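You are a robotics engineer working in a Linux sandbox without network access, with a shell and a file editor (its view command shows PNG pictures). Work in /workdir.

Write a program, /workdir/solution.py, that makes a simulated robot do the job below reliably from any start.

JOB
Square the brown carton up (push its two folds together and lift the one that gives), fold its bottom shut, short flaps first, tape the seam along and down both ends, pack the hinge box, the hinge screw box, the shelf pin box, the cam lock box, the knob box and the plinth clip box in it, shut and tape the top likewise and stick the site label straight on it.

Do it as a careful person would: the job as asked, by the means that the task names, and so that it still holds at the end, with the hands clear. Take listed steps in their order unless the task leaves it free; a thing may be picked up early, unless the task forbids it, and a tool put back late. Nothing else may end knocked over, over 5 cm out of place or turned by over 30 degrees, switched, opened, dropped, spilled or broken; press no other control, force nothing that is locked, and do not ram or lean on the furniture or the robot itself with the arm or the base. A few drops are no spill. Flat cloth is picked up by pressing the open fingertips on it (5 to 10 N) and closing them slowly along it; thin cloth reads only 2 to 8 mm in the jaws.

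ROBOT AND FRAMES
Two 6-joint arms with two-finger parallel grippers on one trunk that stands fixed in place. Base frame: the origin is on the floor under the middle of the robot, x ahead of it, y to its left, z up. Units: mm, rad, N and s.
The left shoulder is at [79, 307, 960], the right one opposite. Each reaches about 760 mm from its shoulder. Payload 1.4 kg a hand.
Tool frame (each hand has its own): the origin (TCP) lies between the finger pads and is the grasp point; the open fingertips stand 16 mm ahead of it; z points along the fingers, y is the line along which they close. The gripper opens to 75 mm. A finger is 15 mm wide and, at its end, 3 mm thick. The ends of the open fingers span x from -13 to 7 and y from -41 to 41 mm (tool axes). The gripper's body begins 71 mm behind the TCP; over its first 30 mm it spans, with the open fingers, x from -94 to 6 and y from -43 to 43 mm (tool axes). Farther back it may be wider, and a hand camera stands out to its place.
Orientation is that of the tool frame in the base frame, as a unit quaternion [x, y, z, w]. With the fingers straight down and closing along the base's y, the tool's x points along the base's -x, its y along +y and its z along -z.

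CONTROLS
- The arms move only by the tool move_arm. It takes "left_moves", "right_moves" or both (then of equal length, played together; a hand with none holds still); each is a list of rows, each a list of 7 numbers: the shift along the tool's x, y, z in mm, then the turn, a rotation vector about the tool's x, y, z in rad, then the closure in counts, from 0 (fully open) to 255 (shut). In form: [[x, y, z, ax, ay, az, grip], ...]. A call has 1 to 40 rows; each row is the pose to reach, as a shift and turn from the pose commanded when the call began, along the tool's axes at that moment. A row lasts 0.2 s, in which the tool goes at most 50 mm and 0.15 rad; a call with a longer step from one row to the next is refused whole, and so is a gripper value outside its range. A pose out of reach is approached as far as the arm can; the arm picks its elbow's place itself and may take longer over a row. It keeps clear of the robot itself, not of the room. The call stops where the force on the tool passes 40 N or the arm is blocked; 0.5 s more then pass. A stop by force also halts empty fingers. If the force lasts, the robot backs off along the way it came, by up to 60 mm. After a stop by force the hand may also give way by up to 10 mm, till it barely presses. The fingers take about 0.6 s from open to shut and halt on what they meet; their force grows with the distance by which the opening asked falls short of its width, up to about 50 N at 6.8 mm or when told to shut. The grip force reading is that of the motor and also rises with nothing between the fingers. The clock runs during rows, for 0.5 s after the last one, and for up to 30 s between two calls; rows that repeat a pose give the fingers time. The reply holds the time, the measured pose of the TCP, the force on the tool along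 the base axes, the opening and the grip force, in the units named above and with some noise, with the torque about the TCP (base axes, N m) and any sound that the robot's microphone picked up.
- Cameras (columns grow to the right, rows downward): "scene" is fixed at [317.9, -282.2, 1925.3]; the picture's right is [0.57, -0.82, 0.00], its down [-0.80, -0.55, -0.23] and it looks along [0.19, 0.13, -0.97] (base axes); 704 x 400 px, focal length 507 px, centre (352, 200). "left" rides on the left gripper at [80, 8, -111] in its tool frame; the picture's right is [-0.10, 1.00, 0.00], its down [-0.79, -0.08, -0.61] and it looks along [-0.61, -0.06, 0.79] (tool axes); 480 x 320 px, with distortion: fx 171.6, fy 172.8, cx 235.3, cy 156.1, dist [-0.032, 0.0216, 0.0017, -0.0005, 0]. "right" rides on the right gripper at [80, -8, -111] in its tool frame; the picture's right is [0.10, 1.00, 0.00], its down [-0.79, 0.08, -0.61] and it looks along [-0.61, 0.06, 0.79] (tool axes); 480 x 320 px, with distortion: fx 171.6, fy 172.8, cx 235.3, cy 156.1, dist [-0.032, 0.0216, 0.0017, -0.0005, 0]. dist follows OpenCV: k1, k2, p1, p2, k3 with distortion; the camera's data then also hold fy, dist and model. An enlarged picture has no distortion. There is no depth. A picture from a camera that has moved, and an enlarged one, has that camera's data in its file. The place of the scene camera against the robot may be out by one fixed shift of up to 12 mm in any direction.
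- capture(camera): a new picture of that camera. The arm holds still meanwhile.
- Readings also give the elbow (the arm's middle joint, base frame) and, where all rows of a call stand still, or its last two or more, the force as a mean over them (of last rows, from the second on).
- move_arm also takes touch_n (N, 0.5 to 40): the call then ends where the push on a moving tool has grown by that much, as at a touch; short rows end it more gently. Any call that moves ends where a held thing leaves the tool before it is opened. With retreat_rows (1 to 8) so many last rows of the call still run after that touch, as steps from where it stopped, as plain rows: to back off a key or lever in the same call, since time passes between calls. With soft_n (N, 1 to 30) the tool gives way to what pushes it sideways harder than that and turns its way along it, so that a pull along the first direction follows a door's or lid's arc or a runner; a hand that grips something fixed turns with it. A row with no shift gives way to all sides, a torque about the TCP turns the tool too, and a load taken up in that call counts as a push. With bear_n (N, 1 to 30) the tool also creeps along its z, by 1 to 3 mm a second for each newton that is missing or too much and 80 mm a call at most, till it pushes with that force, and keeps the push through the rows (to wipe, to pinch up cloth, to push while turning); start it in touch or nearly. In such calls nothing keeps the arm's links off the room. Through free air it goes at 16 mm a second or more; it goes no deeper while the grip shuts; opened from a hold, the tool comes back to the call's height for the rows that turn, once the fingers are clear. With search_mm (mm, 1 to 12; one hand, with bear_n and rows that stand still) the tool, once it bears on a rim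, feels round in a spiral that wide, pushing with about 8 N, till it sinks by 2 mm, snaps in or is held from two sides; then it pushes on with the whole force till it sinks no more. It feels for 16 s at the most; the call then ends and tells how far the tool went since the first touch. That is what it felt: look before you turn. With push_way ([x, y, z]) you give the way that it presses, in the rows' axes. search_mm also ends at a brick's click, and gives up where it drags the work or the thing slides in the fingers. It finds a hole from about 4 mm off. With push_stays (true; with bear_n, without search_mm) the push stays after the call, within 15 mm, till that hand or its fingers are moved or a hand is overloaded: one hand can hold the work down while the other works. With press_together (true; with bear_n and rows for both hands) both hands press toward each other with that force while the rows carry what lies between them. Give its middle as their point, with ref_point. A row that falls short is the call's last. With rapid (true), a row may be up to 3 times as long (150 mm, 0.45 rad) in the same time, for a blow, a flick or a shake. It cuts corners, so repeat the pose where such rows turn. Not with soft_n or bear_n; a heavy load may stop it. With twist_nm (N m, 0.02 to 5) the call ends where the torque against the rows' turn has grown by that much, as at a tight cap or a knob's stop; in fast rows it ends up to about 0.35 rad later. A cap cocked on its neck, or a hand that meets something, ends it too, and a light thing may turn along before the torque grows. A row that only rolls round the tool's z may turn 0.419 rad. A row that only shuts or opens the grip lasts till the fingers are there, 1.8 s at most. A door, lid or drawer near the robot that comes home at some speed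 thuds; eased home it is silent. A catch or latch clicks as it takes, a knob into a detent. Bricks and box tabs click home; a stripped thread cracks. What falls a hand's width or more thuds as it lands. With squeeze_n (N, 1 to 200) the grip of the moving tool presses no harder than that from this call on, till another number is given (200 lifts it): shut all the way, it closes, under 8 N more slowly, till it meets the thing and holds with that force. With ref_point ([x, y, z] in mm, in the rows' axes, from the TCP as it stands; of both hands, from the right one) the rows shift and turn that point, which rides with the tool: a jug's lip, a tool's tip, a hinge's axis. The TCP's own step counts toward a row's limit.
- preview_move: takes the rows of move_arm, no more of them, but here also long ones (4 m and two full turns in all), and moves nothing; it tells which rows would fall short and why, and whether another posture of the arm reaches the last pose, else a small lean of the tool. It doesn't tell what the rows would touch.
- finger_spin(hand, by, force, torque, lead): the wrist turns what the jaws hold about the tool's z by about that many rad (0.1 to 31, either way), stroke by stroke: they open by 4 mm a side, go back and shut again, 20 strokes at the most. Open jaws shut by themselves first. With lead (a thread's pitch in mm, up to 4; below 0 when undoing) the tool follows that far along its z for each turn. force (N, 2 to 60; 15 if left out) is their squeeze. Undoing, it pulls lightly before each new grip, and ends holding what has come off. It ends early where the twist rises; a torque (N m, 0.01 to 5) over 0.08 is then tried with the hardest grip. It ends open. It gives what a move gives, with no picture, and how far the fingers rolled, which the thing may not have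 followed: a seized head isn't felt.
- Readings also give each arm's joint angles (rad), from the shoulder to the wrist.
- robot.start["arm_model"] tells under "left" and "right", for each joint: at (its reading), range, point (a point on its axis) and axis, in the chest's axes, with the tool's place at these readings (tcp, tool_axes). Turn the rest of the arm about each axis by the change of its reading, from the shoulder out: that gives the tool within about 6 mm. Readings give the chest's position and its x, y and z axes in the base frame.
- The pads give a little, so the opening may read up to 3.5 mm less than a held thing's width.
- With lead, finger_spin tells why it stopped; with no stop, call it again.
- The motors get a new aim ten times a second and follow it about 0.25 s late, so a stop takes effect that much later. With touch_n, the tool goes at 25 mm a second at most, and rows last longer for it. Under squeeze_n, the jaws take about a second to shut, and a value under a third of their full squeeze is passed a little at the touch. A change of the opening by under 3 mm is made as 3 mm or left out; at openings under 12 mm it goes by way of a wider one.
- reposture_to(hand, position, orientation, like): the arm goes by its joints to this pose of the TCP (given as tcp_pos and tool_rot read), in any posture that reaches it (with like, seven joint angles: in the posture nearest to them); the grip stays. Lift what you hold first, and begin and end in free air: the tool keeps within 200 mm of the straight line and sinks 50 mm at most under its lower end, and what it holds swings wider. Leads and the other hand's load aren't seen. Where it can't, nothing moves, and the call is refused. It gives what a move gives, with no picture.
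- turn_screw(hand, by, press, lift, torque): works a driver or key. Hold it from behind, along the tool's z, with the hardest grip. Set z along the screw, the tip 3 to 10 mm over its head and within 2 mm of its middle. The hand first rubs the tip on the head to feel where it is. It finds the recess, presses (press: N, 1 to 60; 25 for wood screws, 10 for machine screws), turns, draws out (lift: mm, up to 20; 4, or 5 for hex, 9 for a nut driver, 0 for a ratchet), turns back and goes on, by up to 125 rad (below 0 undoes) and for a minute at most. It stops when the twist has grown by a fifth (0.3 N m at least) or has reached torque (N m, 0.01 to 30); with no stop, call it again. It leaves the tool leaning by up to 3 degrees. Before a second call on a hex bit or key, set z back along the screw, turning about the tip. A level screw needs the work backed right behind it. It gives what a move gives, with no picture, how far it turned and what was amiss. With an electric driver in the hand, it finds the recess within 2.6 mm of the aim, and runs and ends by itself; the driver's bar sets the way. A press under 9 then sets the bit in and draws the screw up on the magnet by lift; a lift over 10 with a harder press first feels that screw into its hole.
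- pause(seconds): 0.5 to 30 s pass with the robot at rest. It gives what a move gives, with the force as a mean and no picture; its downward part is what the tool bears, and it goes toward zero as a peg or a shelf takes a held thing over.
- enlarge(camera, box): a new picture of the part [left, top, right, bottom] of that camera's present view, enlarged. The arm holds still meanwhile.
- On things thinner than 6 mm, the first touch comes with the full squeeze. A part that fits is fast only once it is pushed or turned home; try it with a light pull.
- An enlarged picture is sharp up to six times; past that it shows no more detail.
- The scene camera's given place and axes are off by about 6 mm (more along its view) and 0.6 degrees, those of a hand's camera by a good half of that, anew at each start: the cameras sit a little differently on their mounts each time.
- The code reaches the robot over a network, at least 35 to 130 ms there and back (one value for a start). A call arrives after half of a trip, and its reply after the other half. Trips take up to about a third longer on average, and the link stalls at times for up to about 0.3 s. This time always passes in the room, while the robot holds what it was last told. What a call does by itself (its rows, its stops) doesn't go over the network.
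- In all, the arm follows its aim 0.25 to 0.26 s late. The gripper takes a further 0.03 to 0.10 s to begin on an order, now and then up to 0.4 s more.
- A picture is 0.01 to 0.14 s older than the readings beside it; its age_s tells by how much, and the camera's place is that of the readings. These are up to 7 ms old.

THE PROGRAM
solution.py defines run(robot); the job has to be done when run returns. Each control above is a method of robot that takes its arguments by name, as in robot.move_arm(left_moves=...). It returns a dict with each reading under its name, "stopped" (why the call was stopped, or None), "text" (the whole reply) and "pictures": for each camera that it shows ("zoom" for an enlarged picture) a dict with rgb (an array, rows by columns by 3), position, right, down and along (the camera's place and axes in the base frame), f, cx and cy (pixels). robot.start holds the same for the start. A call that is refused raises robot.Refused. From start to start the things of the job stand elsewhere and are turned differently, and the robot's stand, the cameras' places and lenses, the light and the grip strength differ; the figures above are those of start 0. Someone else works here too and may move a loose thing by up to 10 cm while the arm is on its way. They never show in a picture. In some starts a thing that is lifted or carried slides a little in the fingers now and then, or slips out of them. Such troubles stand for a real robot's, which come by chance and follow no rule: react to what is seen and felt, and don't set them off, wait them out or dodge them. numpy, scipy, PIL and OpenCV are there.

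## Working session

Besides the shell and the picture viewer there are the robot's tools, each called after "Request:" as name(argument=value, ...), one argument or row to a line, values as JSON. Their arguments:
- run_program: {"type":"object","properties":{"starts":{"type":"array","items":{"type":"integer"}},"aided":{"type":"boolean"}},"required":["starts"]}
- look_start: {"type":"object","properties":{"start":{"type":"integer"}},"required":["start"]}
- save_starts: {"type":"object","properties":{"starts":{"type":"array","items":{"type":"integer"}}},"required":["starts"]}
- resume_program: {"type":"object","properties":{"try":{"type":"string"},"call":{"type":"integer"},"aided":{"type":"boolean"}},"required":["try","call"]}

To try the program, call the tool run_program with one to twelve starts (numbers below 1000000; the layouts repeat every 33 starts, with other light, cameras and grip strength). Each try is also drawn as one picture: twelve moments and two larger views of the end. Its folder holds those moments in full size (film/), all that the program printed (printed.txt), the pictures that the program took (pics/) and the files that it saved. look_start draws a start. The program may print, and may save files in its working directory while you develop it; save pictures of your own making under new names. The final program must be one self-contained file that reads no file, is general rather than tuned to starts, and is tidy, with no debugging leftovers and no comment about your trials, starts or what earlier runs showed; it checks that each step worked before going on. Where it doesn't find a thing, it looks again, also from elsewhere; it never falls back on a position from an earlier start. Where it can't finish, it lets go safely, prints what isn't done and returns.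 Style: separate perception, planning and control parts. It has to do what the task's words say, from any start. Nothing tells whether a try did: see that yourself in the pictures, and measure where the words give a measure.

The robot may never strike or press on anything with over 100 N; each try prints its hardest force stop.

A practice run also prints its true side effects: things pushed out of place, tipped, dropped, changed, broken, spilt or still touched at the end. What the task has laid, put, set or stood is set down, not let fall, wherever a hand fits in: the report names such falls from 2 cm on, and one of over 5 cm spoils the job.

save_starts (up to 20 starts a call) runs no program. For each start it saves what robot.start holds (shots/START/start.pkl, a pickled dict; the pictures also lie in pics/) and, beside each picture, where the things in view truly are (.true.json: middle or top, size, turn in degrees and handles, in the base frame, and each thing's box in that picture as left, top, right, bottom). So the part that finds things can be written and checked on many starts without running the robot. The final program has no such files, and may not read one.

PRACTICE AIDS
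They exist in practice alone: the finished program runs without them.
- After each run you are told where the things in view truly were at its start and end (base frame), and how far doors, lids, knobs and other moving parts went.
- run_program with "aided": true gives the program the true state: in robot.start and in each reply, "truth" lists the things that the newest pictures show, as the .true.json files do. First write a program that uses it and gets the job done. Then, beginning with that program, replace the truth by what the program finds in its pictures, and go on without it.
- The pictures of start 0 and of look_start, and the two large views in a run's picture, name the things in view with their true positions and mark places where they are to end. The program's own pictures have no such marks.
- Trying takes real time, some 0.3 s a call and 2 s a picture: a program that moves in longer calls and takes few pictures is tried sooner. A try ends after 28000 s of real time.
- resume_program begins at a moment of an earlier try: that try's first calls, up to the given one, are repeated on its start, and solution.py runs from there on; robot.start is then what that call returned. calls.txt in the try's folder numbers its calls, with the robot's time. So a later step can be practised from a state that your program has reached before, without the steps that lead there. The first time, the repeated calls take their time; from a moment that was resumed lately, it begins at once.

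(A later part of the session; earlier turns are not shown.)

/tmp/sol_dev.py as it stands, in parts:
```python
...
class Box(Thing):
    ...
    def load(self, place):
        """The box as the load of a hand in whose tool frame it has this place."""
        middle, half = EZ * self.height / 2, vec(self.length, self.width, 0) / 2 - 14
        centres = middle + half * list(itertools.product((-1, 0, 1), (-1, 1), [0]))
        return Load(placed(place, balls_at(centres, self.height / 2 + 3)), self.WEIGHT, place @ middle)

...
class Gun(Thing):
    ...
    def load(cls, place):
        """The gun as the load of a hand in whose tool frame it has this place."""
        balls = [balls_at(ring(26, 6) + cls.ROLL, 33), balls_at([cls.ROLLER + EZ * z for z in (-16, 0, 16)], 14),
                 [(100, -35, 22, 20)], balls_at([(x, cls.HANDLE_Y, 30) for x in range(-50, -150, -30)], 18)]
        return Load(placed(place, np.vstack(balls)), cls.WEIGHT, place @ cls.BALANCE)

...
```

```bash
cd /workdir/dev; grep -v '# dev$' h_planner.py
```

```text
# ======================================================================================
# Planning: where to do what
# ======================================================================================

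def ease_of_all(*manoeuvres):
    return min(manoeuvre.ease for manoeuvre in manoeuvres)


class Planner:
    """Suits the manoeuvres to the world and picks the places for them."""

    GOOD = 0.45

    def __init__(self, arms, world):
        self.arms, self.world, self.rated = arms, world, {}

    def suit(self, manoeuvre, *touched, balls=None):
        return manoeuvre.suited(self.arms, Obstacles(self.world.blocks(*touched), balls))

    def supposing(self, **things):
        """A planner for the world as it would be with these things changed."""
        planner = copy.copy(self)
        planner.world = copy.copy(self.world)
        vars(planner.world).update(things)
        return planner

    def room_round(self, balls, *touched):
        """The least distance of some balls from what stands on the table."""
        return Obstacles(self.world.blocks(*touched)[1:]).gaps(balls).min()

    def places(self, xs, ys, yaws):
        return [Pose.flat(x, y, self.world.height, yaw) for x, y, yaw in itertools.product(xs, ys, yaws)]

    def squaring(self, *gone):
        """The anchor and the fork that open the carton where it lies, and the ease of it all."""
        carton = self.world.carton
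        base = carton.base()

        @functools.cache
        def after_shift(shift):
            swept = np.vstack([carton.opened(spread * DEG, shift).balls() for spread in (75, 145)])
            room = self.room_round(swept, carton, *gone) / 12
            square = carton.opened(math.pi / 2, shift)
            strayed = square.supposed(place=square.place.moved((-10, -30, 0)))
            return room if room < 0 else min(room, self.standing_up(square).ease, self.standing_up(strayed).ease + 0.3)

        @functools.cache
        def suited(kind, shift, along):
            return self.suit(kind(base, shift=shift, along=along, spread=carton.spread / DEG), carton, *gone)

        def ease_of(option):
            found = min(after_shift(option[0]), ((base @ (option[1], 125, 0))[0] - self.world.edge - 15) / 10)
            for kind in (Anchor, Fork):
                found = found - 1 if found < 0 else min(found, suited(kind, *option).ease)
            return found

        options = itertools.product((0, 25, 50, 75, 100), (0, -18, 18, -32, 32))
        best, found = choose(options, ease_of, lambda option: option[0] / 500 + abs(option[1]) / 300)
        return suited(Anchor, *best), suited(Fork, *best), found

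    def making_room(self, good_enough):
        """Where the gun and then the flat carton have to go for the squaring; None for each that may stay."""
        carton, gun = self.world.carton, self.world.gun
        if self.squaring()[2] > good_enough:
            return None, None

        def ease_of(place):
            moved = carton.supposed(place=place)
            if place is carton.place:
                return min(self.GOOD, self.squaring(gun)[2]) / self.GOOD
            found = min(self.room_round(moved.balls(), carton, gun) / 10, (place.p[0] - self.world.edge - 95) / 10)
            found = found if found < 0 else min(found, ease_of_all(*self.sliding(place, gun)))
            found = found if found < 0 else min(found, self.supposing(carton=moved).squaring(gun)[2])
            return min(self.GOOD, found) / self.GOOD

        x, y, _ = carton.place.p
        places = self.places(x + vec(0, -35, 35, -70, 70, 100), y + vec(0, -25, -50, 25, 50),
                             {carton.place.yaw, np.clip(carton.place.yaw, -3 * DEG, 8 * DEG)})
        place, _ = choose([carton.place, *places], ease_of,
                          lambda place: 0.1 * (place is not carton.place) + carton.place.gap(place)[0] / 500)
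        later = self.supposing(carton=carton.supposed(place=place))
        blocked = later.squaring()[2] < 0.8 * min(self.GOOD, later.squaring(gun)[2])
        blocked |= place is not carton.place and Obstacles(gun.blocks()).gaps(later.world.carton.balls()).min() < 8
        return self.gun_aside(later) if blocked else None, None if place is carton.place else place

    def sliding(self, goal, *gone):
        carton = self.world.carton
        return [self.suit(Slide(carton.place, goal=goal, side=side), carton, *gone) for side in SIDES]

    def carrying_gun(self, goal):
        """The manoeuvre that lays the gun down at a goal; its ease takes in the room that the gun has there."""
        gun = self.world.gun
        balls = gun.load(goal).balls
        room = min(self.room_round(balls, gun) / 15, (balls[:, 0].min() - self.world.edge + 25) / 20)
        if room < 0:
            return GunCarry(gun.place, ease=room - 1)
        if gun.place not in self.rated:
            self.rated[gun.place] = self.suit(GunCarry(gun.place), gun).ease
        kind = GunCarry if self.rated[gun.place] > 0.05 or abs(gun.place.yaw) < 40 * DEG else GunTurn
        carry = self.suit(kind(gun.place, goal=goal), gun)
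        return carry.varied(ease=min(room, carry.ease))

    def gun_aside(self, later):
        gun = self.world.gun

        def ease_of(place):
            moved = gun.supposed(place=place)
            found = min(self.carrying_gun(place).ease, later.room_round(gun.load(place).balls, gun) / 15)
            found = found if found < 0 else min(found, later.supposing(gun=moved).squaring()[2])
            return min(self.GOOD, found) / self.GOOD

        x, y, _ = gun.place.p
        places = self.places(x + vec(0, -50, 40, -100), y - vec(30, 60, 90, 120), vec(15, 0, -15) * DEG)
        return choose(places, ease_of, lambda place: np.dot(gun.place.gap(place), (1 / 500, 0.2)))[0]

    def holding_gun(self, place):
        return self.suit(GunHold(place), self.world.gun)

    def taping(self, grasp):
        return self.suit(Stroke(self.world.carton.top(), grasp=grasp), self.world.carton)

    def steadying(self, stroke, *touched):
        return self.suit(Steady(stroke.frame), *touched, balls=stroke.balls(self.arms["right"]) + (0, 0, 0, 10))

    def gun_parking(self):
        """Where to lay the gun so that it can be taken for taping and is out of the carton's way.

        If it can't be brought there in one go, a place on the way; None if it is as well off where it is.
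        """
        world = self.world
        at_work = [world.carton.standing(self.work_place(shut, world.gun), shut) for shut in (False, True)]
        carton = Obstacles([block for each in (world.carton, *at_work) for block in each.blocks()])

        def ease_of(place, manoeuvres=(self.holding_gun, self.carrying_gun)):
            found = min(1, (carton.gaps(world.gun.load(place).balls).min() - 30) / 30)
            for manoeuvre in manoeuvres:
                found = found - 1 if found < 0 else min(found, manoeuvre(place).ease)
            return found

        def off_course(place):
            return math.dist(place.p[:2], (410, -550)) / 400

        yaws = vec(35, 45, 55, 65) * DEG
        best, found = choose(self.places(range(380, 501, 30), range(-505, -641, -15), yaws), ease_of, off_course)
        if found < 0:
            yaws = world.gun.place.yaw + vec(0, -25, 25, -50, 50) * DEG
            best, found = choose(self.places((400, 440, 480), (-560, -600, -640), yaws),
                                 lambda place: ease_of(place, [self.carrying_gun]), off_course)
        return best if found > max(0, ease_of(world.gun.place, [self.holding_gun]) + 0.2) else None

    def gun_return(self):
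        """Where to put the gun back: as it was found, or as near to that as the hand has room for."""
        home = self.world.gun.home
        places = self.places(*home.p[:2, None] + vec(0, -13, 13, -25, 25), home.yaw + vec(0, 11, -11, -21) * DEG)
        return choose(places, lambda place: min(1, self.carrying_gun(place).ease / self.GOOD),
                      lambda place: np.dot(home.gap(place), (0.01, 1)))[0]

    def handling(self, place, shut):
        """How easily the arms do their most awkward work on a carton that stands at this place."""
        key, world = (*place.p, place.yaw, shut), self.world
        if key not in self.rated:
            carton, movable = Carton().standing(place, shut), (world.carton, world.gun, *world.boxes)
            stroke = Stroke(carton.top(), grasp=GunHold(None, pitch=105).grasp())
            grasp = BoxGrasp(None, box=world.boxes[0], pitch=84, lean=0, twist=0).grasp()
            awkward = [NearFlap(carton.crease(Carton.NEAR), start=0), FarFlap(carton.crease(Carton.FAR), start=0),
                       RightFlap(carton.crease(Carton.RIGHT)), stroke,
                       *[Stow(place, slot=Pose.flat(30, 0, 7, -math.pi / 2), grasp=grasp)] * shut]
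            found = min(self.suit(manoeuvre, *movable).ease for manoeuvre in awkward)
            self.rated[key] = found if found < 0 else min(found, self.steadying(stroke, *movable).ease)
        return self.rated[key]

    def work_place(self, shut, *gone):
        """Where to stand the carton: well within reach and clear of everything, in the end also of the gun's home."""
        world = self.world
        standing = world.carton.standing(Pose(), shut).balls()
        obstacles = Obstacles(world.blocks(world.carton, *gone)[1:])
        gun_at_home = Obstacles(world.gun.supposed(place=world.gun.home).blocks())

        def ease_of(place):
            balls = placed(place, standing)
            found = min(obstacles.gaps(balls).min() / 30, gun_at_home.gaps(balls).min() / 20 if shut else 1,
                        (place.p[0] - world.edge - 90) / 20)
            return found - 2 if found < 0.2 else min(found, self.handling(place, shut))

        places = self.places(range(425, 501, 15), range(-330, -224, 15), vec(21, 24, 27) * DEG)
        best = Pose.flat(455, -285, world.height, 24 * DEG)
        return choose(places, ease_of, lambda place: np.dot(best.gap(place), (1 / 200, 1)))[0]

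    def standing_up(self, carton):
        edge = carton.place.stepped((carton.depth(), -85 * math.cos(carton.spread), 0))
        length = carton.depth() + Carton.HALF_HEIGHT + Carton.FLAP
        landing = EX * (Carton.HALF_WIDTH - (15 if carton.other_end_shut else 0))
        goal = self.work_place(carton.other_end_shut).stepped(-landing)
        return self.suit(StandUp(edge, goal=goal, length=length, landing=landing), carton)

    def dragging(self):
        """The manoeuvre that takes the standing carton to its work place; None if it is near enough."""
        carton = self.world.carton
        goal = self.work_place(carton.other_end_shut)
        shift, angle = carton.place.gap(goal)
        if shift < 14 and angle < 2.5 * DEG:
            return None
        crease, goal = (each.crease(Carton.NEAR) for each in (carton, carton.supposed(place=goal)))
        left, _, near, _ = carton.flaps / DEG
        drags = [EndDrag(crease, goal=goal, angle=near)] * int(left > 70 and not carton.taped)
        drags += [Drag(crease, goal=goal)] * int(near < 15)
        return max((self.suit(drag, carton) for drag in drags), key=ease_of_all, default=None)

    def laying_down(self):
        """For both hands, the manoeuvre that lays the carton down with its open end toward the robot."""
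        world, carton = self.world, self.world.carton
        foot = carton.place.stepped((Carton.HALF_WIDTH, 0, 0))

        @functools.cache
        def suited(goal, side):
            return self.suit(LayDown(foot, goal=goal, side=side), carton)

        def ease_of(goal):
            laid = carton.laid_down(goal)
            from_edge = laid.corners()[:, 0].min() - world.edge
            found = min(1, self.room_round(laid.balls(), carton) / 40, (from_edge - 5) / 20)
            for side in SIDES:
                found = found - 1 if found < 0 else min(found, suited(goal, side).ease)
            return found if found < 0 else min(found, self.standing_up(laid).ease)

        goals = self.places(range(290, 441, 25), range(-200, -291, -30), vec(5, 14) * DEG)
        best, _ = choose(goals, ease_of, lambda goal: math.dist(goal.p[:2], (365, -245)) / 400)
        return [suited(best, side) for side in SIDES]

    def taking_box(self, box, sides=("right",), kind=BoxGrasp, **given):
        def merit(grasp):
            return grasp.ease - (abs(grasp.pitch - 84) / 4 + abs(grasp.twist)) / 100

        options = [self.suit(kind(end, box=box, side=side, **given), box) for side in sides for end in box.ends()]
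        return max(options, key=merit)

    def fetching(self, box, pitch, kind=BoxGrasp):
        """The grasps that bring a box into the right hand at this pitch: that one alone, or by way of another place."""
        direct = self.taking_box(box, pitch=pitch, twist=0)
        if direct.ease > self.GOOD:
            return [direct]
        first = self.taking_box(box, SIDES, kind)

        def laying(goal):
            return self.suit(first.varied(frame=goal, lean=0, twist=0), box)

        def ease_of(goal):
            found = min(1, self.room_round(box.load(goal).balls, box) / 30, (goal.p[0] - self.world.edge - 45) / 15)
            found = found - 2 if found < 0 else min(found, laying(goal).ease)
            moved = box.supposed(place=goal)
            return found - 1 if found < 0 else min(found, self.taking_box(moved, pitch=pitch, twist=0).ease)

        yaws = vec(0, -25, 25, -55, 55, -85, 85) * DEG
        goals = self.places(range(270, 541, 30), range(-90, 211, 30), yaws) + self.places(*box.place.p[:2, None], yaws)
        goal, found = choose(goals, ease_of, lambda goal: math.dist(goal.p[:2], (380, 0)) / 500 + abs(goal.yaw) / 10)
        return [direct] if direct.ease > min(first.ease, found) else [first, laying(goal).varied(ease=found)]

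    def nudging(self, box):
        """The nudge that draws a box to where a hand has room to take it."""
        tightest = min(3, self.room_round(box.load(box.place).balls, box)) - 1

        @functools.cache
        def suited(course, distance):
            start = Pose(box.place.p)
            goal = start.moved(distance * vec(cos(course), sin(course), 0))
            way = [box.place.moved((goal.p - start.p) * share) for share in np.linspace(0, 1, 7)]
            rooms = [self.room_round(box.load(place).balls, box) for place in way]
            on_table = min(goal.p[0] - self.world.edge - 30, self.world.leftmost - goal.p[1])
            found = min(1, min(rooms) - tightest, on_table / 15)
            if found < 0:
                return Nudge(start, box=box, ease=found - 2)
            nudges = [self.suit(Nudge(start, goal=goal, box=box, side=side), box) for side in SIDES]
            nudge = max(nudges, key=ease_of_all)
            if nudge.ease > 0:
                found = min(found, self.taking_box(box.supposed(place=way[-1]), SIDES, spare=20, twist=0).ease)
            return nudge.varied(ease=min(found, nudge.ease))

        options = itertools.product(range(0, 360, 30), (35, 70, 110, 160))
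        return suited(*choose(options, lambda option: min(1, suited(*option).ease / 0.7),
                              lambda option: option[1] / 300)[0])

    def sweeping(self, box):
        """The sweep that topples a box toward where there is most room for it."""
        def rated(side, course):
            sweep = self.suit(Sweep(Pose(box.place.p), side=side, course=course), box)
            ahead = balls_at([sweep.at(along, 20).pose @ TIP for along in (50, 90)], 0.0)
            x, y = ahead[-1, :2]
            room = min(self.room_round(ahead, box), x - self.world.edge, self.world.leftmost + 40 - y)
            return sweep.varied(ease=min(3 * sweep.ease, room / 100))

        return max(itertools.starmap(rated, itertools.product(SIDES, range(0, 360, 30))), key=ease_of_all)

    def next_box(self):
        """The grasps for the first loose box that is easy to fetch, or else the most promising of the awkward ways."""
        def promise(plan):
            first, found = plan[0], ease_of_all(*plan)
            return min(found, first.trust) * 0.75 ** first.box.failures.count(type(first)) if found > 0 else found

        pitch, plans = 55 if len(self.world.carton.contents) < 2 else 84, []
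        for box in self.world.loose_boxes():
            plans.append(self.fetching(box, pitch))
            if promise(plans[-1]) > Nudge.trust + 0.03 and ease_of_all(*plans[-1]) > self.GOOD:
                return plans[-1]
        for box in self.world.loose_boxes():
            if box.failures or self.taking_box(box, SIDES).ease < Nudge.trust:
                plans += [[self.nudging(box)], self.fetching(box, pitch, LeaningGrasp)]
        return max(plans, key=promise)

    def slot(self, box):
        """Where the next box goes in the carton: two rows from the right wall on, then on top of these.

        The left end stays empty, so that its flap can be bent far enough in.
        """
        contents = self.world.carton.contents
        row, side = contents[len(contents) % 2::2], 1 if len(contents) % 2 else -1
        if len(row) < 2:
            y, z = sum(each.length + 9 for each in row) + box.length / 2 - 111, 7
        else:
            y, z = -14, 6 + max(each.height for each in row)
        return Pose.flat(side * (box.width / 2 + 4.5), y, z, -math.pi / 2)

    def stowing(self, grasp):
        carton = self.world.carton
        return self.suit(Stow(carton.place, slot=self.slot(grasp.box), grasp=grasp.grasp()), carton)

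    def labelling(self):
        """How to take the label, and how to lay it along the seam on the near half of the carton's top."""
        world = self.world
        close_work = self.supposing(carton=world.carton.supposed(place=world.carton.place.moved(-6 * EZ)))

        @functools.cache
        def suited(side, twist, roll, way):
            place = world.carton.top() @ Pose.flat(-37, 0, 2 - Label.HEIGHT, way * DEG)
            hold = dict(side=side, twist=twist, roll=roll)
            grasp = self.suit(LabelGrasp(world.label.place, **hold), world.label)
            return grasp, close_work.suit(LabelLaying(place, **hold))

        options = [("left", 0, 90, -90), ("left", 0, -90, -90), ("left", -15, 90, -90), ("left", -30, 90, -90),
                   ("right", -45, 90, 90), ("right", -60, 90, 90), ("right", -30, 90, 90), ("right", 0, -90, -90)]
        best, _ = choose(options, lambda option: ease_of_all(*suited(*option)),
                         lambda option: 0.04 * options.index(option))
        return suited(*best)

    def dabbing(self):
        label, carton = self.world.label, self.world.carton
        return self.suit(Dab(Pose.flat(*label.place.p[:2], carton.top().p[2] + 2, carton.place.yaw)), carton)
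```

```bash
cd /workdir/dev; sed -n 1,405p p_skills.py | grep -v '# dev$'; sed -n 573,633p p_skills.py | grep -v '# dev$'
```

```text
# ======================================================================================
# Control: the steps of the job
# ======================================================================================

class Skill:
    """What all steps of the job have in common."""

    def __init__(self, job):
        self.job, self.rig, self.world, self.eyes, self.planner = job, job.rig, job.world, job.eyes, job.planner
        self.carton, self.gun, self.left, self.right = job.world.carton, job.world.gun, job.rig.left, job.rig.right

    def approach(self, thing, *manoeuvres, among_boxes=False):
        """Go to where the manoeuvres begin, look at the thing once more and shift them to match."""
        before, middle = thing.place, thing.corners().mean(0)
        if ease_of_all(*manoeuvres) < 0:
            raise Trouble(f"the hands have no room to work on the {thing.name}")
        self.line_up(manoeuvres, middle)
        stood = [hand.aim for hand in self.rig.hands.values()]
        self.eyes.find(thing)
        shift, angle = before.gap(thing.place)
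        if shift > 12 or angle > 6 * DEG:
            raise Trouble(f"the {thing.name} is not where it was")
        if among_boxes and self.eyes.boxes_moved():
            raise Trouble("a box is not where it was")
        if stood != [hand.aim for hand in self.rig.hands.values()]:
            self.line_up(manoeuvres, middle)
        return [each.varied(frame=thing.place @ before.inv() @ each.frame) for each in manoeuvres]

    def line_up(self, manoeuvres, point):
        """Take the hands to where the manoeuvres begin; an idle hand gives way and watches a point."""
        first, second = (self.rig.hands[side] for side in (manoeuvres[0].side, other(manoeuvres[0].side)))
        if not second.busy:
            self.eyes.give_way(second, point, manoeuvres[0].balls(first.arm))
        for manoeuvre in manoeuvres:
            self.rig.travel(self.rig.hands[manoeuvre.side], manoeuvre.outline()[0], self.world.blocks())

    def together(self, plans, speed, steps_of):
        self.rig.move(speed, settle=2, **{plan.side: steps_of(plan) for plan in plans})

    def slide(self, thing, *plans):
        """Press fingertips on a thing and draw it over the table."""
        plans = self.approach(thing, *plans)
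        self.together(plans, 60, lambda plan: [plan.at(0, 0), plan.at(0, 0, 6)])
        self.together(plans, 60, lambda plan: [plan.at(0, 0, 6, 1.7), plan.at(1, 0, 6, 2.3)])
        thing.place = plans[0].goal @ plans[0].frame.inv() @ thing.place
        self.together(plans, 60, lambda plan: [plan.at(1, 0, 6), plan.at(1, 0), plan.at(1, 50)])

    def look_at_carton(self, spread_doubt=1.0, flap_doubt=3.0, **expected):
        """Locate the carton, whose spread and flaps may differ by so many degrees from what is expected."""
        vars(self.carton).update(expected, doubt=np.append(spread_doubt, np.broadcast_to(flap_doubt, 4)) * DEG)
        self.eyes.find(self.carton)
        self.carton.doubt = np.minimum(self.carton.doubt, 3 * DEG)

    def pinch(self, hand, step, squeeze, way_back):
        """Shut the fingers on a flap."""
        self.rig.move(20, settle=4, squeeze_n=squeeze, **{hand.side: step})
        if not 1.5 < hand.gap < 7:
            self.rig.move(100, **{hand.side: [40.0, 40.0, *way_back]})
            raise Trouble("the fingers missed the flap")

    def pick(self, thing, grasp, up):
        """Take hold of a thing and lift it; returns the grasp as it was made."""
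        return self.lift(thing, self.seize(thing, grasp), up)

    def seize(self, thing, grasp):
        grasp, = self.approach(thing, grasp)
        hand = self.rig.hands[grasp.side]
        self.rig.move(60, settle=1, **{hand.side: grasp.at(0, grasp.opening)})
        self.rig.move(15, settle=4, squeeze_n=grasp.squeeze, **{hand.side: grasp.at(0, SHUT)})
        if not hand.holds(thing):
            self.rig.move(**{hand.side: [grasp.opening] * 3 + grasp.outline()[:1]})
            raise Trouble(f"the fingers did not close on the {thing.name} as they should")
        thing.taken_from, thing.loose = thing.home, False
        hand.take(thing, grasp)
        return grasp

    def lift(self, thing, grasp, up):
        hand = self.rig.hands[grasp.side]
        self.rig.move(70, **{hand.side: grasp.at(up, SHUT)})
        if not hand.holds(thing):
            raise Trouble(f"the {thing.name} slipped out of the fingers")
        return grasp

    def put(self, thing, grasp):
        """From above the grasp's frame: set the thing down there, rise and see that it lies there."""
        hand = self.rig.hands[grasp.side]
        self.rig.move(70, settle=2, **{hand.side: grasp.at(-1, SHUT)})
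        hand.set_free()
        thing.loose, thing.place = True, grasp.frame
        self.rig.move(**{hand.side: [grasp.at(0, SHUT), *[grasp.opening] * 3, grasp.outline()[0]]})
        self.eyes.find(thing)

    def bring(self, thing, grasp):
        self.rig.travel(self.rig.hands[grasp.side], grasp.at(grasp.rise, SHUT), self.world.blocks())
        self.put(thing, grasp)

    def recover(self, hands):
        """After a trouble: stop pushing, back off, and put what is still held back where it was taken."""
        for hand in hands:
            if hand.thing and not hand.holds(hand.thing):
                hand.thing.fell(hand.place_of_load(self.world.height))
                hand.set_free()
        self.rig.stop_pushing(hands)
        empty = [hand for hand in hands if not hand.thing]
        for hand in empty:
            self.rig.let_go(hand)
        for hand in hands:
            if hand.thing:
                self.put_back(hand, empty)

    def put_back(self, hand, idle_hands):
        """Put what a hand holds where it was taken, or else lower it till it rests on something."""
        for _ in range(2):
            with contextlib.suppress(Trouble):
                self.bring(hand.thing, hand.grasp)
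            if not hand.thing:
                return
            self.eyes.clear_away(idle_hands)
        with contextlib.suppress(Trouble):
            drop = hand.at.p[2] - self.world.height - 25
            self.rig.move(25, touch_n=12, **{hand.side: hand.at.moved(-EZ * drop)})
        hand.thing.fell(hand.place_of_load(self.world.height))
        self.rig.let_go(hand)


class Squarer(Skill):
    """Opens the flat carton into a square tube."""

    def __init__(self, job):
        super().__init__(job)
        self.height, self.push, self.good_enough = 8.5, 18.0, Planner.GOOD

    def square(self):
        while self.carton.spread < Carton.STILL_FLAT and self.make_room():
            pass
        anchor, fork, _ = self.planner.squaring()
        fork, anchor = self.approach(self.carton, fork, anchor, among_boxes=True)
        self.rig.move(80, left=anchor.landing(), right=fork.entry())
        if self.carton.spread < Carton.STILL_FLAT:
            self.pop(anchor, fork)
        self.overbend(anchor, fork)
        self.look_at_carton(15)
        if self.carton.spread < 82 * DEG:
            raise Trouble("the carton springs back")

    def look_again(self):
        """After a trouble the carton may stand open by any angle."""
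        self.carton.doubt = vec(10, 1, 1, 1, 1) * DEG
        self.carton.other_states = [self.carton.opened(spread * DEG, 0) for spread in (2, 20, 40, 65, 90)]
        self.eyes.find(self.carton)
        self.carton.doubt = np.minimum(self.carton.doubt, 2 * DEG)

    def make_room(self):
        """Move the gun and the flat carton if the hands need it; True if the carton should be judged again."""
        gun_place, carton_place = self.planner.making_room(self.good_enough)
        if gun_place:
            self.job.taper.lay_gun(gun_place)
        if carton_place:
            self.slide(self.carton, *self.planner.sliding(carton_place))
            self.look_at_carton(1, 0.5)
        self.good_enough /= 3
        return carton_place and self.good_enough > 0.04

    def bend(self, anchor, fork, spreads, **state):
        pushes = [max(0.0, fork.force(spread)[0] - 1.5) for spread in spreads]
        self.rig.move(80, settle=2, left=[anchor.at(0, 0, push, 8, **state) for push in pushes],
                      right=[fork.on(spread, shifted=state.get("shifted", 0), down=1) for spread in spreads])

    def pop(self, anchor, fork):
        """Push the two folds together and lift the right one; what is felt sets the next attempt."""
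        _, y, z = self.meet_fold(fork)
        self.rig.move(60, left=anchor.at(0, 0, 7, 9), right=fork.at(y, z, 9))
        flat = self.span()
        if flat > 385:
            self.rig.move(60, settle=5, left=[anchor.at(0, 0, push - 1, 10) for push in (9, self.push)],
                          right=[fork.at(y, z + 24, push, 0.5 - push / 18) for push in (9, self.push)])
        if self.span() < 380:
            self.height -= 1.5
            raise Trouble("a finger slipped over the fold")
        self.bend(anchor, fork, (20, 28, 36, 45))
        if not 7 < flat - self.span() < 32:
            self.height, self.push = self.height + 0.9, min(self.push + 4, 26)
            raise Trouble("the carton did not open")
        vars(self.carton).update(vars(self.carton.opened(40 * DEG, 0)))

    def span(self):
        return np.linalg.norm(self.right.at @ Fork.PAD_END - self.left.at @ TIP_CORNER)

    def meet_fold(self, fork):
        """Feel for the table, then bring the fingertip against the end of the fold; returns where it is."""
        def tip_after(*points):
            self.rig.move(40, settle=2, right=[fork.at(*point) for point in points])
            return fork.frame.inv() @ self.right.at @ Fork.PAD_END

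        wanted = tip_after((-306, 8), (-306, -3, 0, -3))[2] + self.height
        aimed = 2 * wanted - tip_after((-306, wanted), (-297, wanted))[2]
        return tip_after((-280, aimed))

    def overbend(self, anchor, fork):
        """Bend the walls well past square, since they spring back."""
        spread = max(75.0, self.carton.spread / DEG)
        self.bend(anchor, fork, np.linspace(self.carton.spread / DEG, spread, 5))
        fork = fork.seated(self.right.at, spread)
        vars(self.carton).update(vars(self.carton.opened(88 * DEG, fork.shift)))
        self.rig.move(40, 0.2, left=anchor.shifting(),
                      right=[fork.on(spread, 0.8, share, down=1) for share in (0, 0, 0.8, 1, 1)])
        self.bend(anchor, fork, (90, 100, 108), shifted=1, clear=1)
        fork = fork.seated(self.right.at, 108)
        self.rig.move(150, left=[anchor.at(0, 0, 0, 5, 1, 1), *anchor.leaving()], right=fork.on(108, 0.4, 1, down=6))
        self.rig.move(80, settle=30, right=[fork.on(each, 0.4, 1, down=5) for each in (115, 123, 131, 139)])
        easing = (135, 0), (120, 0), (105, 2), (90, 8), (85, 50)
        self.rig.move(80, right=[fork.on(each, 0, 1, off) for each, off in easing])


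class Turner(Skill):
    """Stands the carton up and lays it down."""

    def stand_up(self):
        if not self.carton.lying:
            return
        plan, = self.approach(self.carton, self.planner.standing_up(self.carton), among_boxes=True)
        self.carton.other_states = [self.carton.supposed(lying=False, place=plan.frame.stepped(plan.landing))]
        self.rig.move(100, right=plan.entry() + plan.hooking())
        self.pinch(self.right, plan.pinch(), 25, plan.hooking()[::-1] + plan.entry()[::-1])
        self.expect(self.carton.supposed(lying=False, place=plan.goal.stepped(plan.landing)))
        self.rig.move(120, settle=3, right=plan.carrying())
        self.rig.move(35, settle=2, right=plan.tipping())
        self.rig.move(80, right=plan.leaving())
        self.look_at_carton(8, 10)
        if self.carton.lying:
            raise Trouble("the carton did not stand up")

    def lay_down(self):
        if self.carton.lying:
            return
        plans = self.approach(self.carton, *self.planner.laying_down(), among_boxes=True)
        self.together(plans, 40, lambda plan: [plan.at(0, 0, off=12), plan.at(0, 0, off=-2), plan.at(0, 0, push=6)])
        self.expect(self.carton.laid_down(plans[0].goal))
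        self.together(plans, 100, lambda plan: plan.lifting(6))
        self.together(plans, 80, lambda plan: plan.lowering(6))
        self.together(plans, 80, lambda plan: [plan.at(1, 90), plan.at(1, 90, off=40)])
        self.look_at_carton(2, 5)
        if not self.carton.lying:
            raise Trouble("the carton did not lie down")

    def expect(self, state):
        """The carton should get into this state, but it may stay as it is."""
        vars(self.carton).update(vars(state), other_states=(self.carton.supposed(),))

    def straighten(self):
        """Draw the standing carton back to its work place if it has strayed from there."""
        drag = self.planner.dragging()
        if drag and drag.ease > 0.2:
            drag, = self.approach(self.carton, drag)
            hand, goal = self.rig.hands[drag.side], drag.at(1, 0, SHUT).pose
            self.rig.move(100, **{hand.side: drag.at(0, 0, 45)})
            self.pinch(hand, drag.at(0, 0, SHUT), 35, drag.outline()[:1])
            self.rig.move(40, 0.2, settle=2, **{hand.side: goal})
            self.rig.move(40, 0.2, settle=2, **{hand.side: goal @ hand.at.inv() @ goal})
            self.carton.place = drag.goal @ drag.frame.inv() @ self.carton.place
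            self.rig.move(120, **{hand.side: [goal, 45.0, 45.0, drag.outline()[-1]]})
            self.look_at_carton(3, 5)


class Folder(Skill):
    """Folds the flaps of the end that faces up, the short ones first."""

    def look_again(self):
        """After a trouble, long flaps that nothing holds have sprung back, and any flap may be partly bent."""
        self.eyes.look_from_elsewhere(self.carton.top().p, 400)
        if self.carton.taped:
            return self.look_at_carton()
        doubt, (left, right, *held) = vec(6, 20, 20, 12, 12) * DEG, self.carton.flaps / DEG
        rests = [(angle - 37 * (angle > 62), *[38] * int(angle < 25)) for angle in held]
        likeliest, *others = (self.carton.supposed(flaps=vec(left, right, *long) * DEG, doubt=doubt)
                              for long in (*itertools.product(*rests), held))
        vars(self.carton).update(vars(likeliest), other_states=others)
        self.eyes.find(self.carton)
        self.carton.doubt = np.minimum(doubt, 3 * DEG)

    def plan(self, kind, flap, **given):
        return self.planner.suit(kind(self.carton.crease(flap), **given), self.carton)

    def bend_short_flaps(self):
        right, left = self.approach(self.carton, self.plan(RightFlap, Carton.RIGHT), self.plan(LeftFlap, Carton.LEFT))
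        straddle = self.plan(Straddle, Carton.RIGHT, inward=1)
        self.rig.move(100, left=left.backing(), right=right.entry())
        self.pinch(self.right, right.on(0, 0, SHUT), 25, right.entry()[:1])
        self.rig.move(60, 0.4, right=right.bending())
        self.rig.move(60, settle=3, right=right.pushing())
        self.rig.move(80, right=[*right.leaving(), *straddle.entry(), straddle.bracing()])
        self.rig.move(100, left=left.rising())
        rows = left.folding()
        self.rig.move(60, settle=3, left=[left.at(*row) for row in rows],
                      right=[straddle.bracing(row[2]) for row in rows])
        self.rig.move(100, left=left.leaving(), right=straddle.bracing())
        if not self.carton.other_end_shut:
            self.rig.move(30, settle=5, right=[straddle.at(*row) for row in Straddle.SQUEEZING[3:]])
        self.rig.move(100, right=[straddle.at(*row) for row in Straddle.LEAVING])
        self.carton.flaps = vec(64, 64 if self.carton.other_end_shut else 82, 0, 0) * DEG
        self.look_at_carton(4, (10, 10, 3, 3))

    def tuck_left_flap(self):
        """Overbend the left flap so that it stays down by itself."""
        straddle, = self.approach(self.carton, self.plan(Straddle, Carton.LEFT, inward=-1))
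        self.rig.move(80, right=[straddle.at(*row) for row in Straddle.SQUEEZING[:3]])
        self.rig.move(30, settle=5, right=[straddle.at(*row) for row in Straddle.SQUEEZING[3:]])
        self.rig.move(100, right=[straddle.at(*row) for row in Straddle.LEAVING])
        self.carton.flaps[Carton.LEFT] = 82 * DEG
        self.look_at_carton(4, (10, 3, 3, 3))

    def long_flap(self, kind, which):
        return self.plan(kind, which, start=self.carton.flaps[which] / DEG)

    def crease_far_flap(self):
        """Where the right flap can't be overbent, the right hand keeps it down till the far flap reaches over it."""
        flap = self.long_flap(FarFlap, Carton.FAR)
        if self.carton.other_end_shut:
            hold, flap = self.approach(self.carton, self.plan(HoldDown, Carton.RIGHT), flap)
            self.take_flap(flap)
            self.rig.move(60, settle=1, right=[hold.at(35), hold.at(0, 4)])
            self.rig.move(80, left=flap.bending(flap.start, 45))
            self.rig.move(100, right=[hold.at(0), hold.at(100)])
            self.finish_crease(flap, 45)
        else:
            self.eyes.watch(self.right, self.carton.top().p)
            flap, = self.approach(self.carton, flap)
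            self.take_flap(flap)
            self.finish_crease(flap, flap.start)

    def take_flap(self, flap):
        self.rig.move(100, left=flap.at(flap.start, 40))
        self.pinch(self.left, flap.at(flap.start), 35, flap.outline()[:1])
        self.rig.move(80, left=flap.at(flap.start, down=10))

    def finish_crease(self, flap, angle):
        self.rig.move(80, settle=3, left=flap.bending(angle, 80))
        self.rig.move(80, left=[flap.at(each, down=down) for each, down in ((70, 8), (60, 5), (50, 2), (40, 0))])
        self.rig.move(100, left=[20.0, 20.0, flap.outline()[-1]])
        self.carton.flaps[[Carton.RIGHT, Carton.FAR]] = 84 * DEG, 40 * DEG
        self.look_at_carton(3, (3, 3, 10, 10))

    def shut(self):
        """Bring both long flaps down; the left hand stays pressing them."""
        if self.carton.flaps[2:].min() > 72 * DEG:
            press, = self.approach(self.carton, Press(self.carton.top()))
            self.rig.move(100, settle=1, left=press.outline())
        else:
            clasp, press = self.clasp(), Press(self.carton.top())
            self.rig.travel(self.left, press.at(40), self.world.blocks())
            self.rig.move(100, settle=1, left=press.outline()[1:], right=[clasp.at(0, force, 45) for force in (19, 0)])
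            self.rig.move(right=clasp.at(60, 0, 45))
        self.left.busy, self.right.busy = True, False
        if (press.frame.inv() @ self.left.at @ TIP_CORNER)[2] > 10:
            raise Trouble("the long flaps do not lie flat")

    def clasp(self):
        """The right hand takes both long flaps down and holds them flat; the left one helps if they stand high."""
        clasp = self.planner.suit(Clasp(self.carton.top()), self.carton)
        if self.carton.flaps[2:].min() > 46 * DEG:
            clasp, = self.approach(self.carton, clasp)
            self.rig.move(60, right=[clasp.at(*row) for row in ((48, 0), (30, 6), (17, 12))])
        else:
            clasp = self.hand_over(*self.approach(self.carton, clasp, self.long_flap(NearFlap, Carton.NEAR)))
        self.rig.move(60, settle=1, right=clasp.at(0, 19, 45))
        self.right.busy = True
        self.look_at_carton(3, 2, flaps=np.full(4, math.pi / 2))
        if self.eyes.long_flap_stands():
            raise Trouble("a long flap got away")
        return clasp

    def hand_over(self, clasp, flap):
        """The left hand folds the near flap and lets go when the right hand bears on both long flaps."""
        self.take_flap(flap)
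        self.rig.move(80, left=flap.bending(flap.start, flap.end))
        self.left.busy, self.carton.flaps[Carton.NEAR] = True, flap.end * DEG
        self.look_at_carton(3, 2)
        self.left.busy = False
        clasp = self.planner.suit(Clasp(self.carton.top(), roll=clasp.roll, slant=0.3), self.carton)
        self.rig.travel(self.right, clasp.at(100), self.world.blocks())
        self.rig.move(60, settle=2, right=[clasp.at(*row) for row in ((48, 0), (32, 6), (17, 8))])
        self.rig.move(100, left=[flap.at(flap.end), 20.0, flap.outline()[-1]], right=clasp.at(17, 14))
        return clasp


    def stow(self, grasp):
        box, opening = grasp.box, grasp.box.width + 6
        stow, = self.job.persist(lambda: self.approach(self.carton, self.planner.stowing(grasp)))
        self.rig.move(120, right=stow.at(45, SHUT))
        self.rig.move(50, settle=1, right=stow.at(-3, SHUT))
        if not self.right.holds(box) or self.right.at.gap(stow.at(0, SHUT).pose)[0] > 16:
            self.rig.move(120, right=[stow.at(45, SHUT), stow.above(SHUT)])
            raise Trouble(f"the {box.name} did not get down to its place in the carton")
        self.right.set_free()
        box.place = stow.frame @ stow.slot
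        self.carton.contents += (box,)
        self.rig.move(120, right=[stow.at(0, SHUT), *[opening] * 3, stow.at(45, opening), stow.above(opening)])


class Labeller(Skill):
    """Sticks the label on the shut carton."""

    def stick(self):
        label = self.world.label
        if not label.loose:
            return
        grasp, laying = self.planner.labelling()
        hand = self.rig.hands[grasp.side]
        self.pick(label, grasp, grasp.rise)
        laying = self.lined_up(*self.approach(self.carton, laying))
        self.rig.move(40, settle=1, **{hand.side: [laying.outline()[0], *laying.lowering()]})
        hand.set_free()
        self.rig.move(40, **{hand.side: [12.0] * 3 + laying.leaving()})

    def lined_up(self, laying):
        """See that the label hangs in the fingers; returns the manoeuvre suited to any slip that is clearly seen."""
        self.rig.hands[laying.side].load = Load()
        expected = laying.frame.stepped(laying.hover())
        hanging = HangingLabel(expected, laying.pitch)
        try:
            self.eyes.find(hanging)
        except Trouble:
            self.eyes.find(hanging.supposed(enough=0.35))
        slid = expected.inv() @ hanging.place
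        slip = vec(*slid.p, slid.yaw)
        slid = Pose.flat(*slip * (np.abs(slip) > (25, 8, 1, 3 * DEG)))
        self.world.label.place = laying.frame
        return laying.varied(frame=expected @ (expected @ slid).inv() @ laying.frame)

    def smooth(self):
        label = self.world.label
        self.eyes.find(label)
        dab, = self.approach(self.carton, self.planner.dabbing())
        self.rig.move(90, right=[*dab.dabs(), dab.outline()[0]])
        self.eyes.watch(self.right, dab.frame.p)
        self.eyes.find(self.carton)
        self.eyes.find(label)
        corners = self.carton.top().inv() @ label.corners()
        askew = abs(wrap(label.place.yaw - self.carton.place.yaw - math.pi / 2, math.pi))
        if askew > 5 * DEG or np.any(np.abs(corners[:, :2]) > (Carton.HALF_WIDTH + 2, Carton.HALF_LENGTH)):
            print(f"Not done well: the label is {askew / DEG:.0f} degrees askew or reaches over an edge.")
```

```bash
cd /workdir; for s in 104 105 95; do echo == $s; grep -nvE "enlarge" runs/116_start$s/calls.txt | grep -iE "stop|reach|refus" | cut -c1-200 | head -10; done; sed -n 100,104p runs/116_start104/calls.txt | cut -c1-250; cat > scenes.py <<'E'
import sys,glob,json
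from PIL import Image, ImageDraw
run,a,b=sys.argv[1],int(sys.argv[2]),int(sys.argv[3]); allcams=len(sys.argv)>4
L=[l.split() for l in open(f'/workdir/runs/{run}/calls.txt') if 'enlarge' in l]
pics=sorted(glob.glob(f'/workdir/runs/{run}/pics/*_zoom.png'),key=lambda f:int(f.split('/')[-1].split('_')[0]))
sel=[(l,f) for l,f in zip(L,pics) if a<=int(l[0])<=b and (allcams or json.load(open(f[:-4]+'.json'))['position'][2]>1500)]
W,H,C=300,175,6
m=Image.new('RGB',(W*C,H*((len(sel)+C-1)//C)))
for k,(l,f) in enumerate(sel):
    im=Image.open(f).convert('RGB'); im.thumbnail((W,H)); ImageDraw.Draw(im).text((2,2),' '.join(l[:3]),fill='yellow'); m.paste(im,((k%C)*W,(k//C)*H))
m.save('/tmp/m.png'); print(len(sel))
E
python3 scenes.py 116_start104 140 400
```

```text
== 104
== 105
== 95
100 172.1 s move_arm
101 172.1 s enlarge
102 172.2 s enlarge
103 176.1 s move_arm
104 176.1 s enlarge
47
```

View /tmp/m.png

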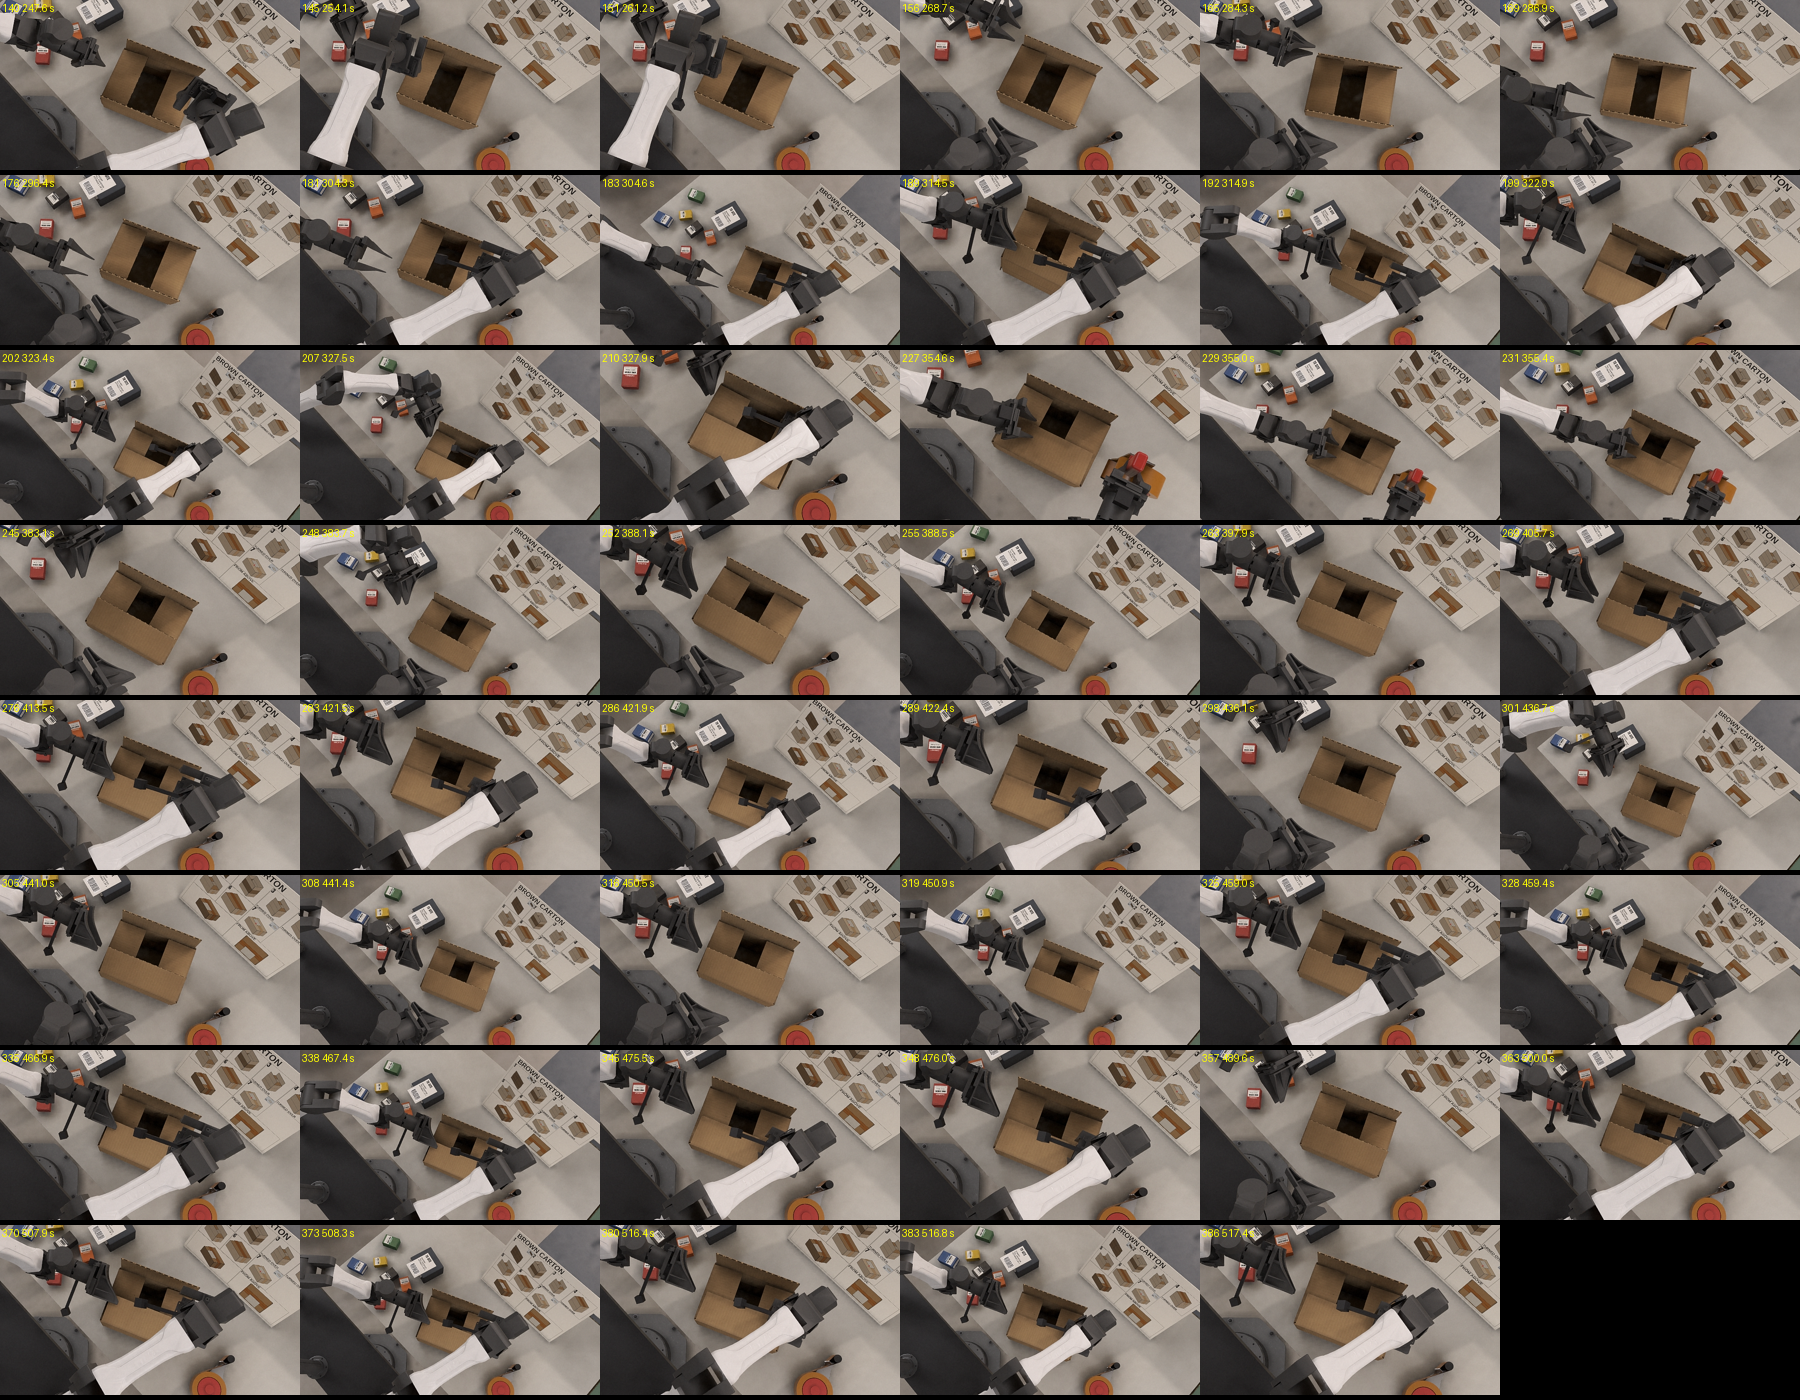

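```bash
cd /workdir; python3 scenes.py 116_start105 215 485
```

```text
42
```

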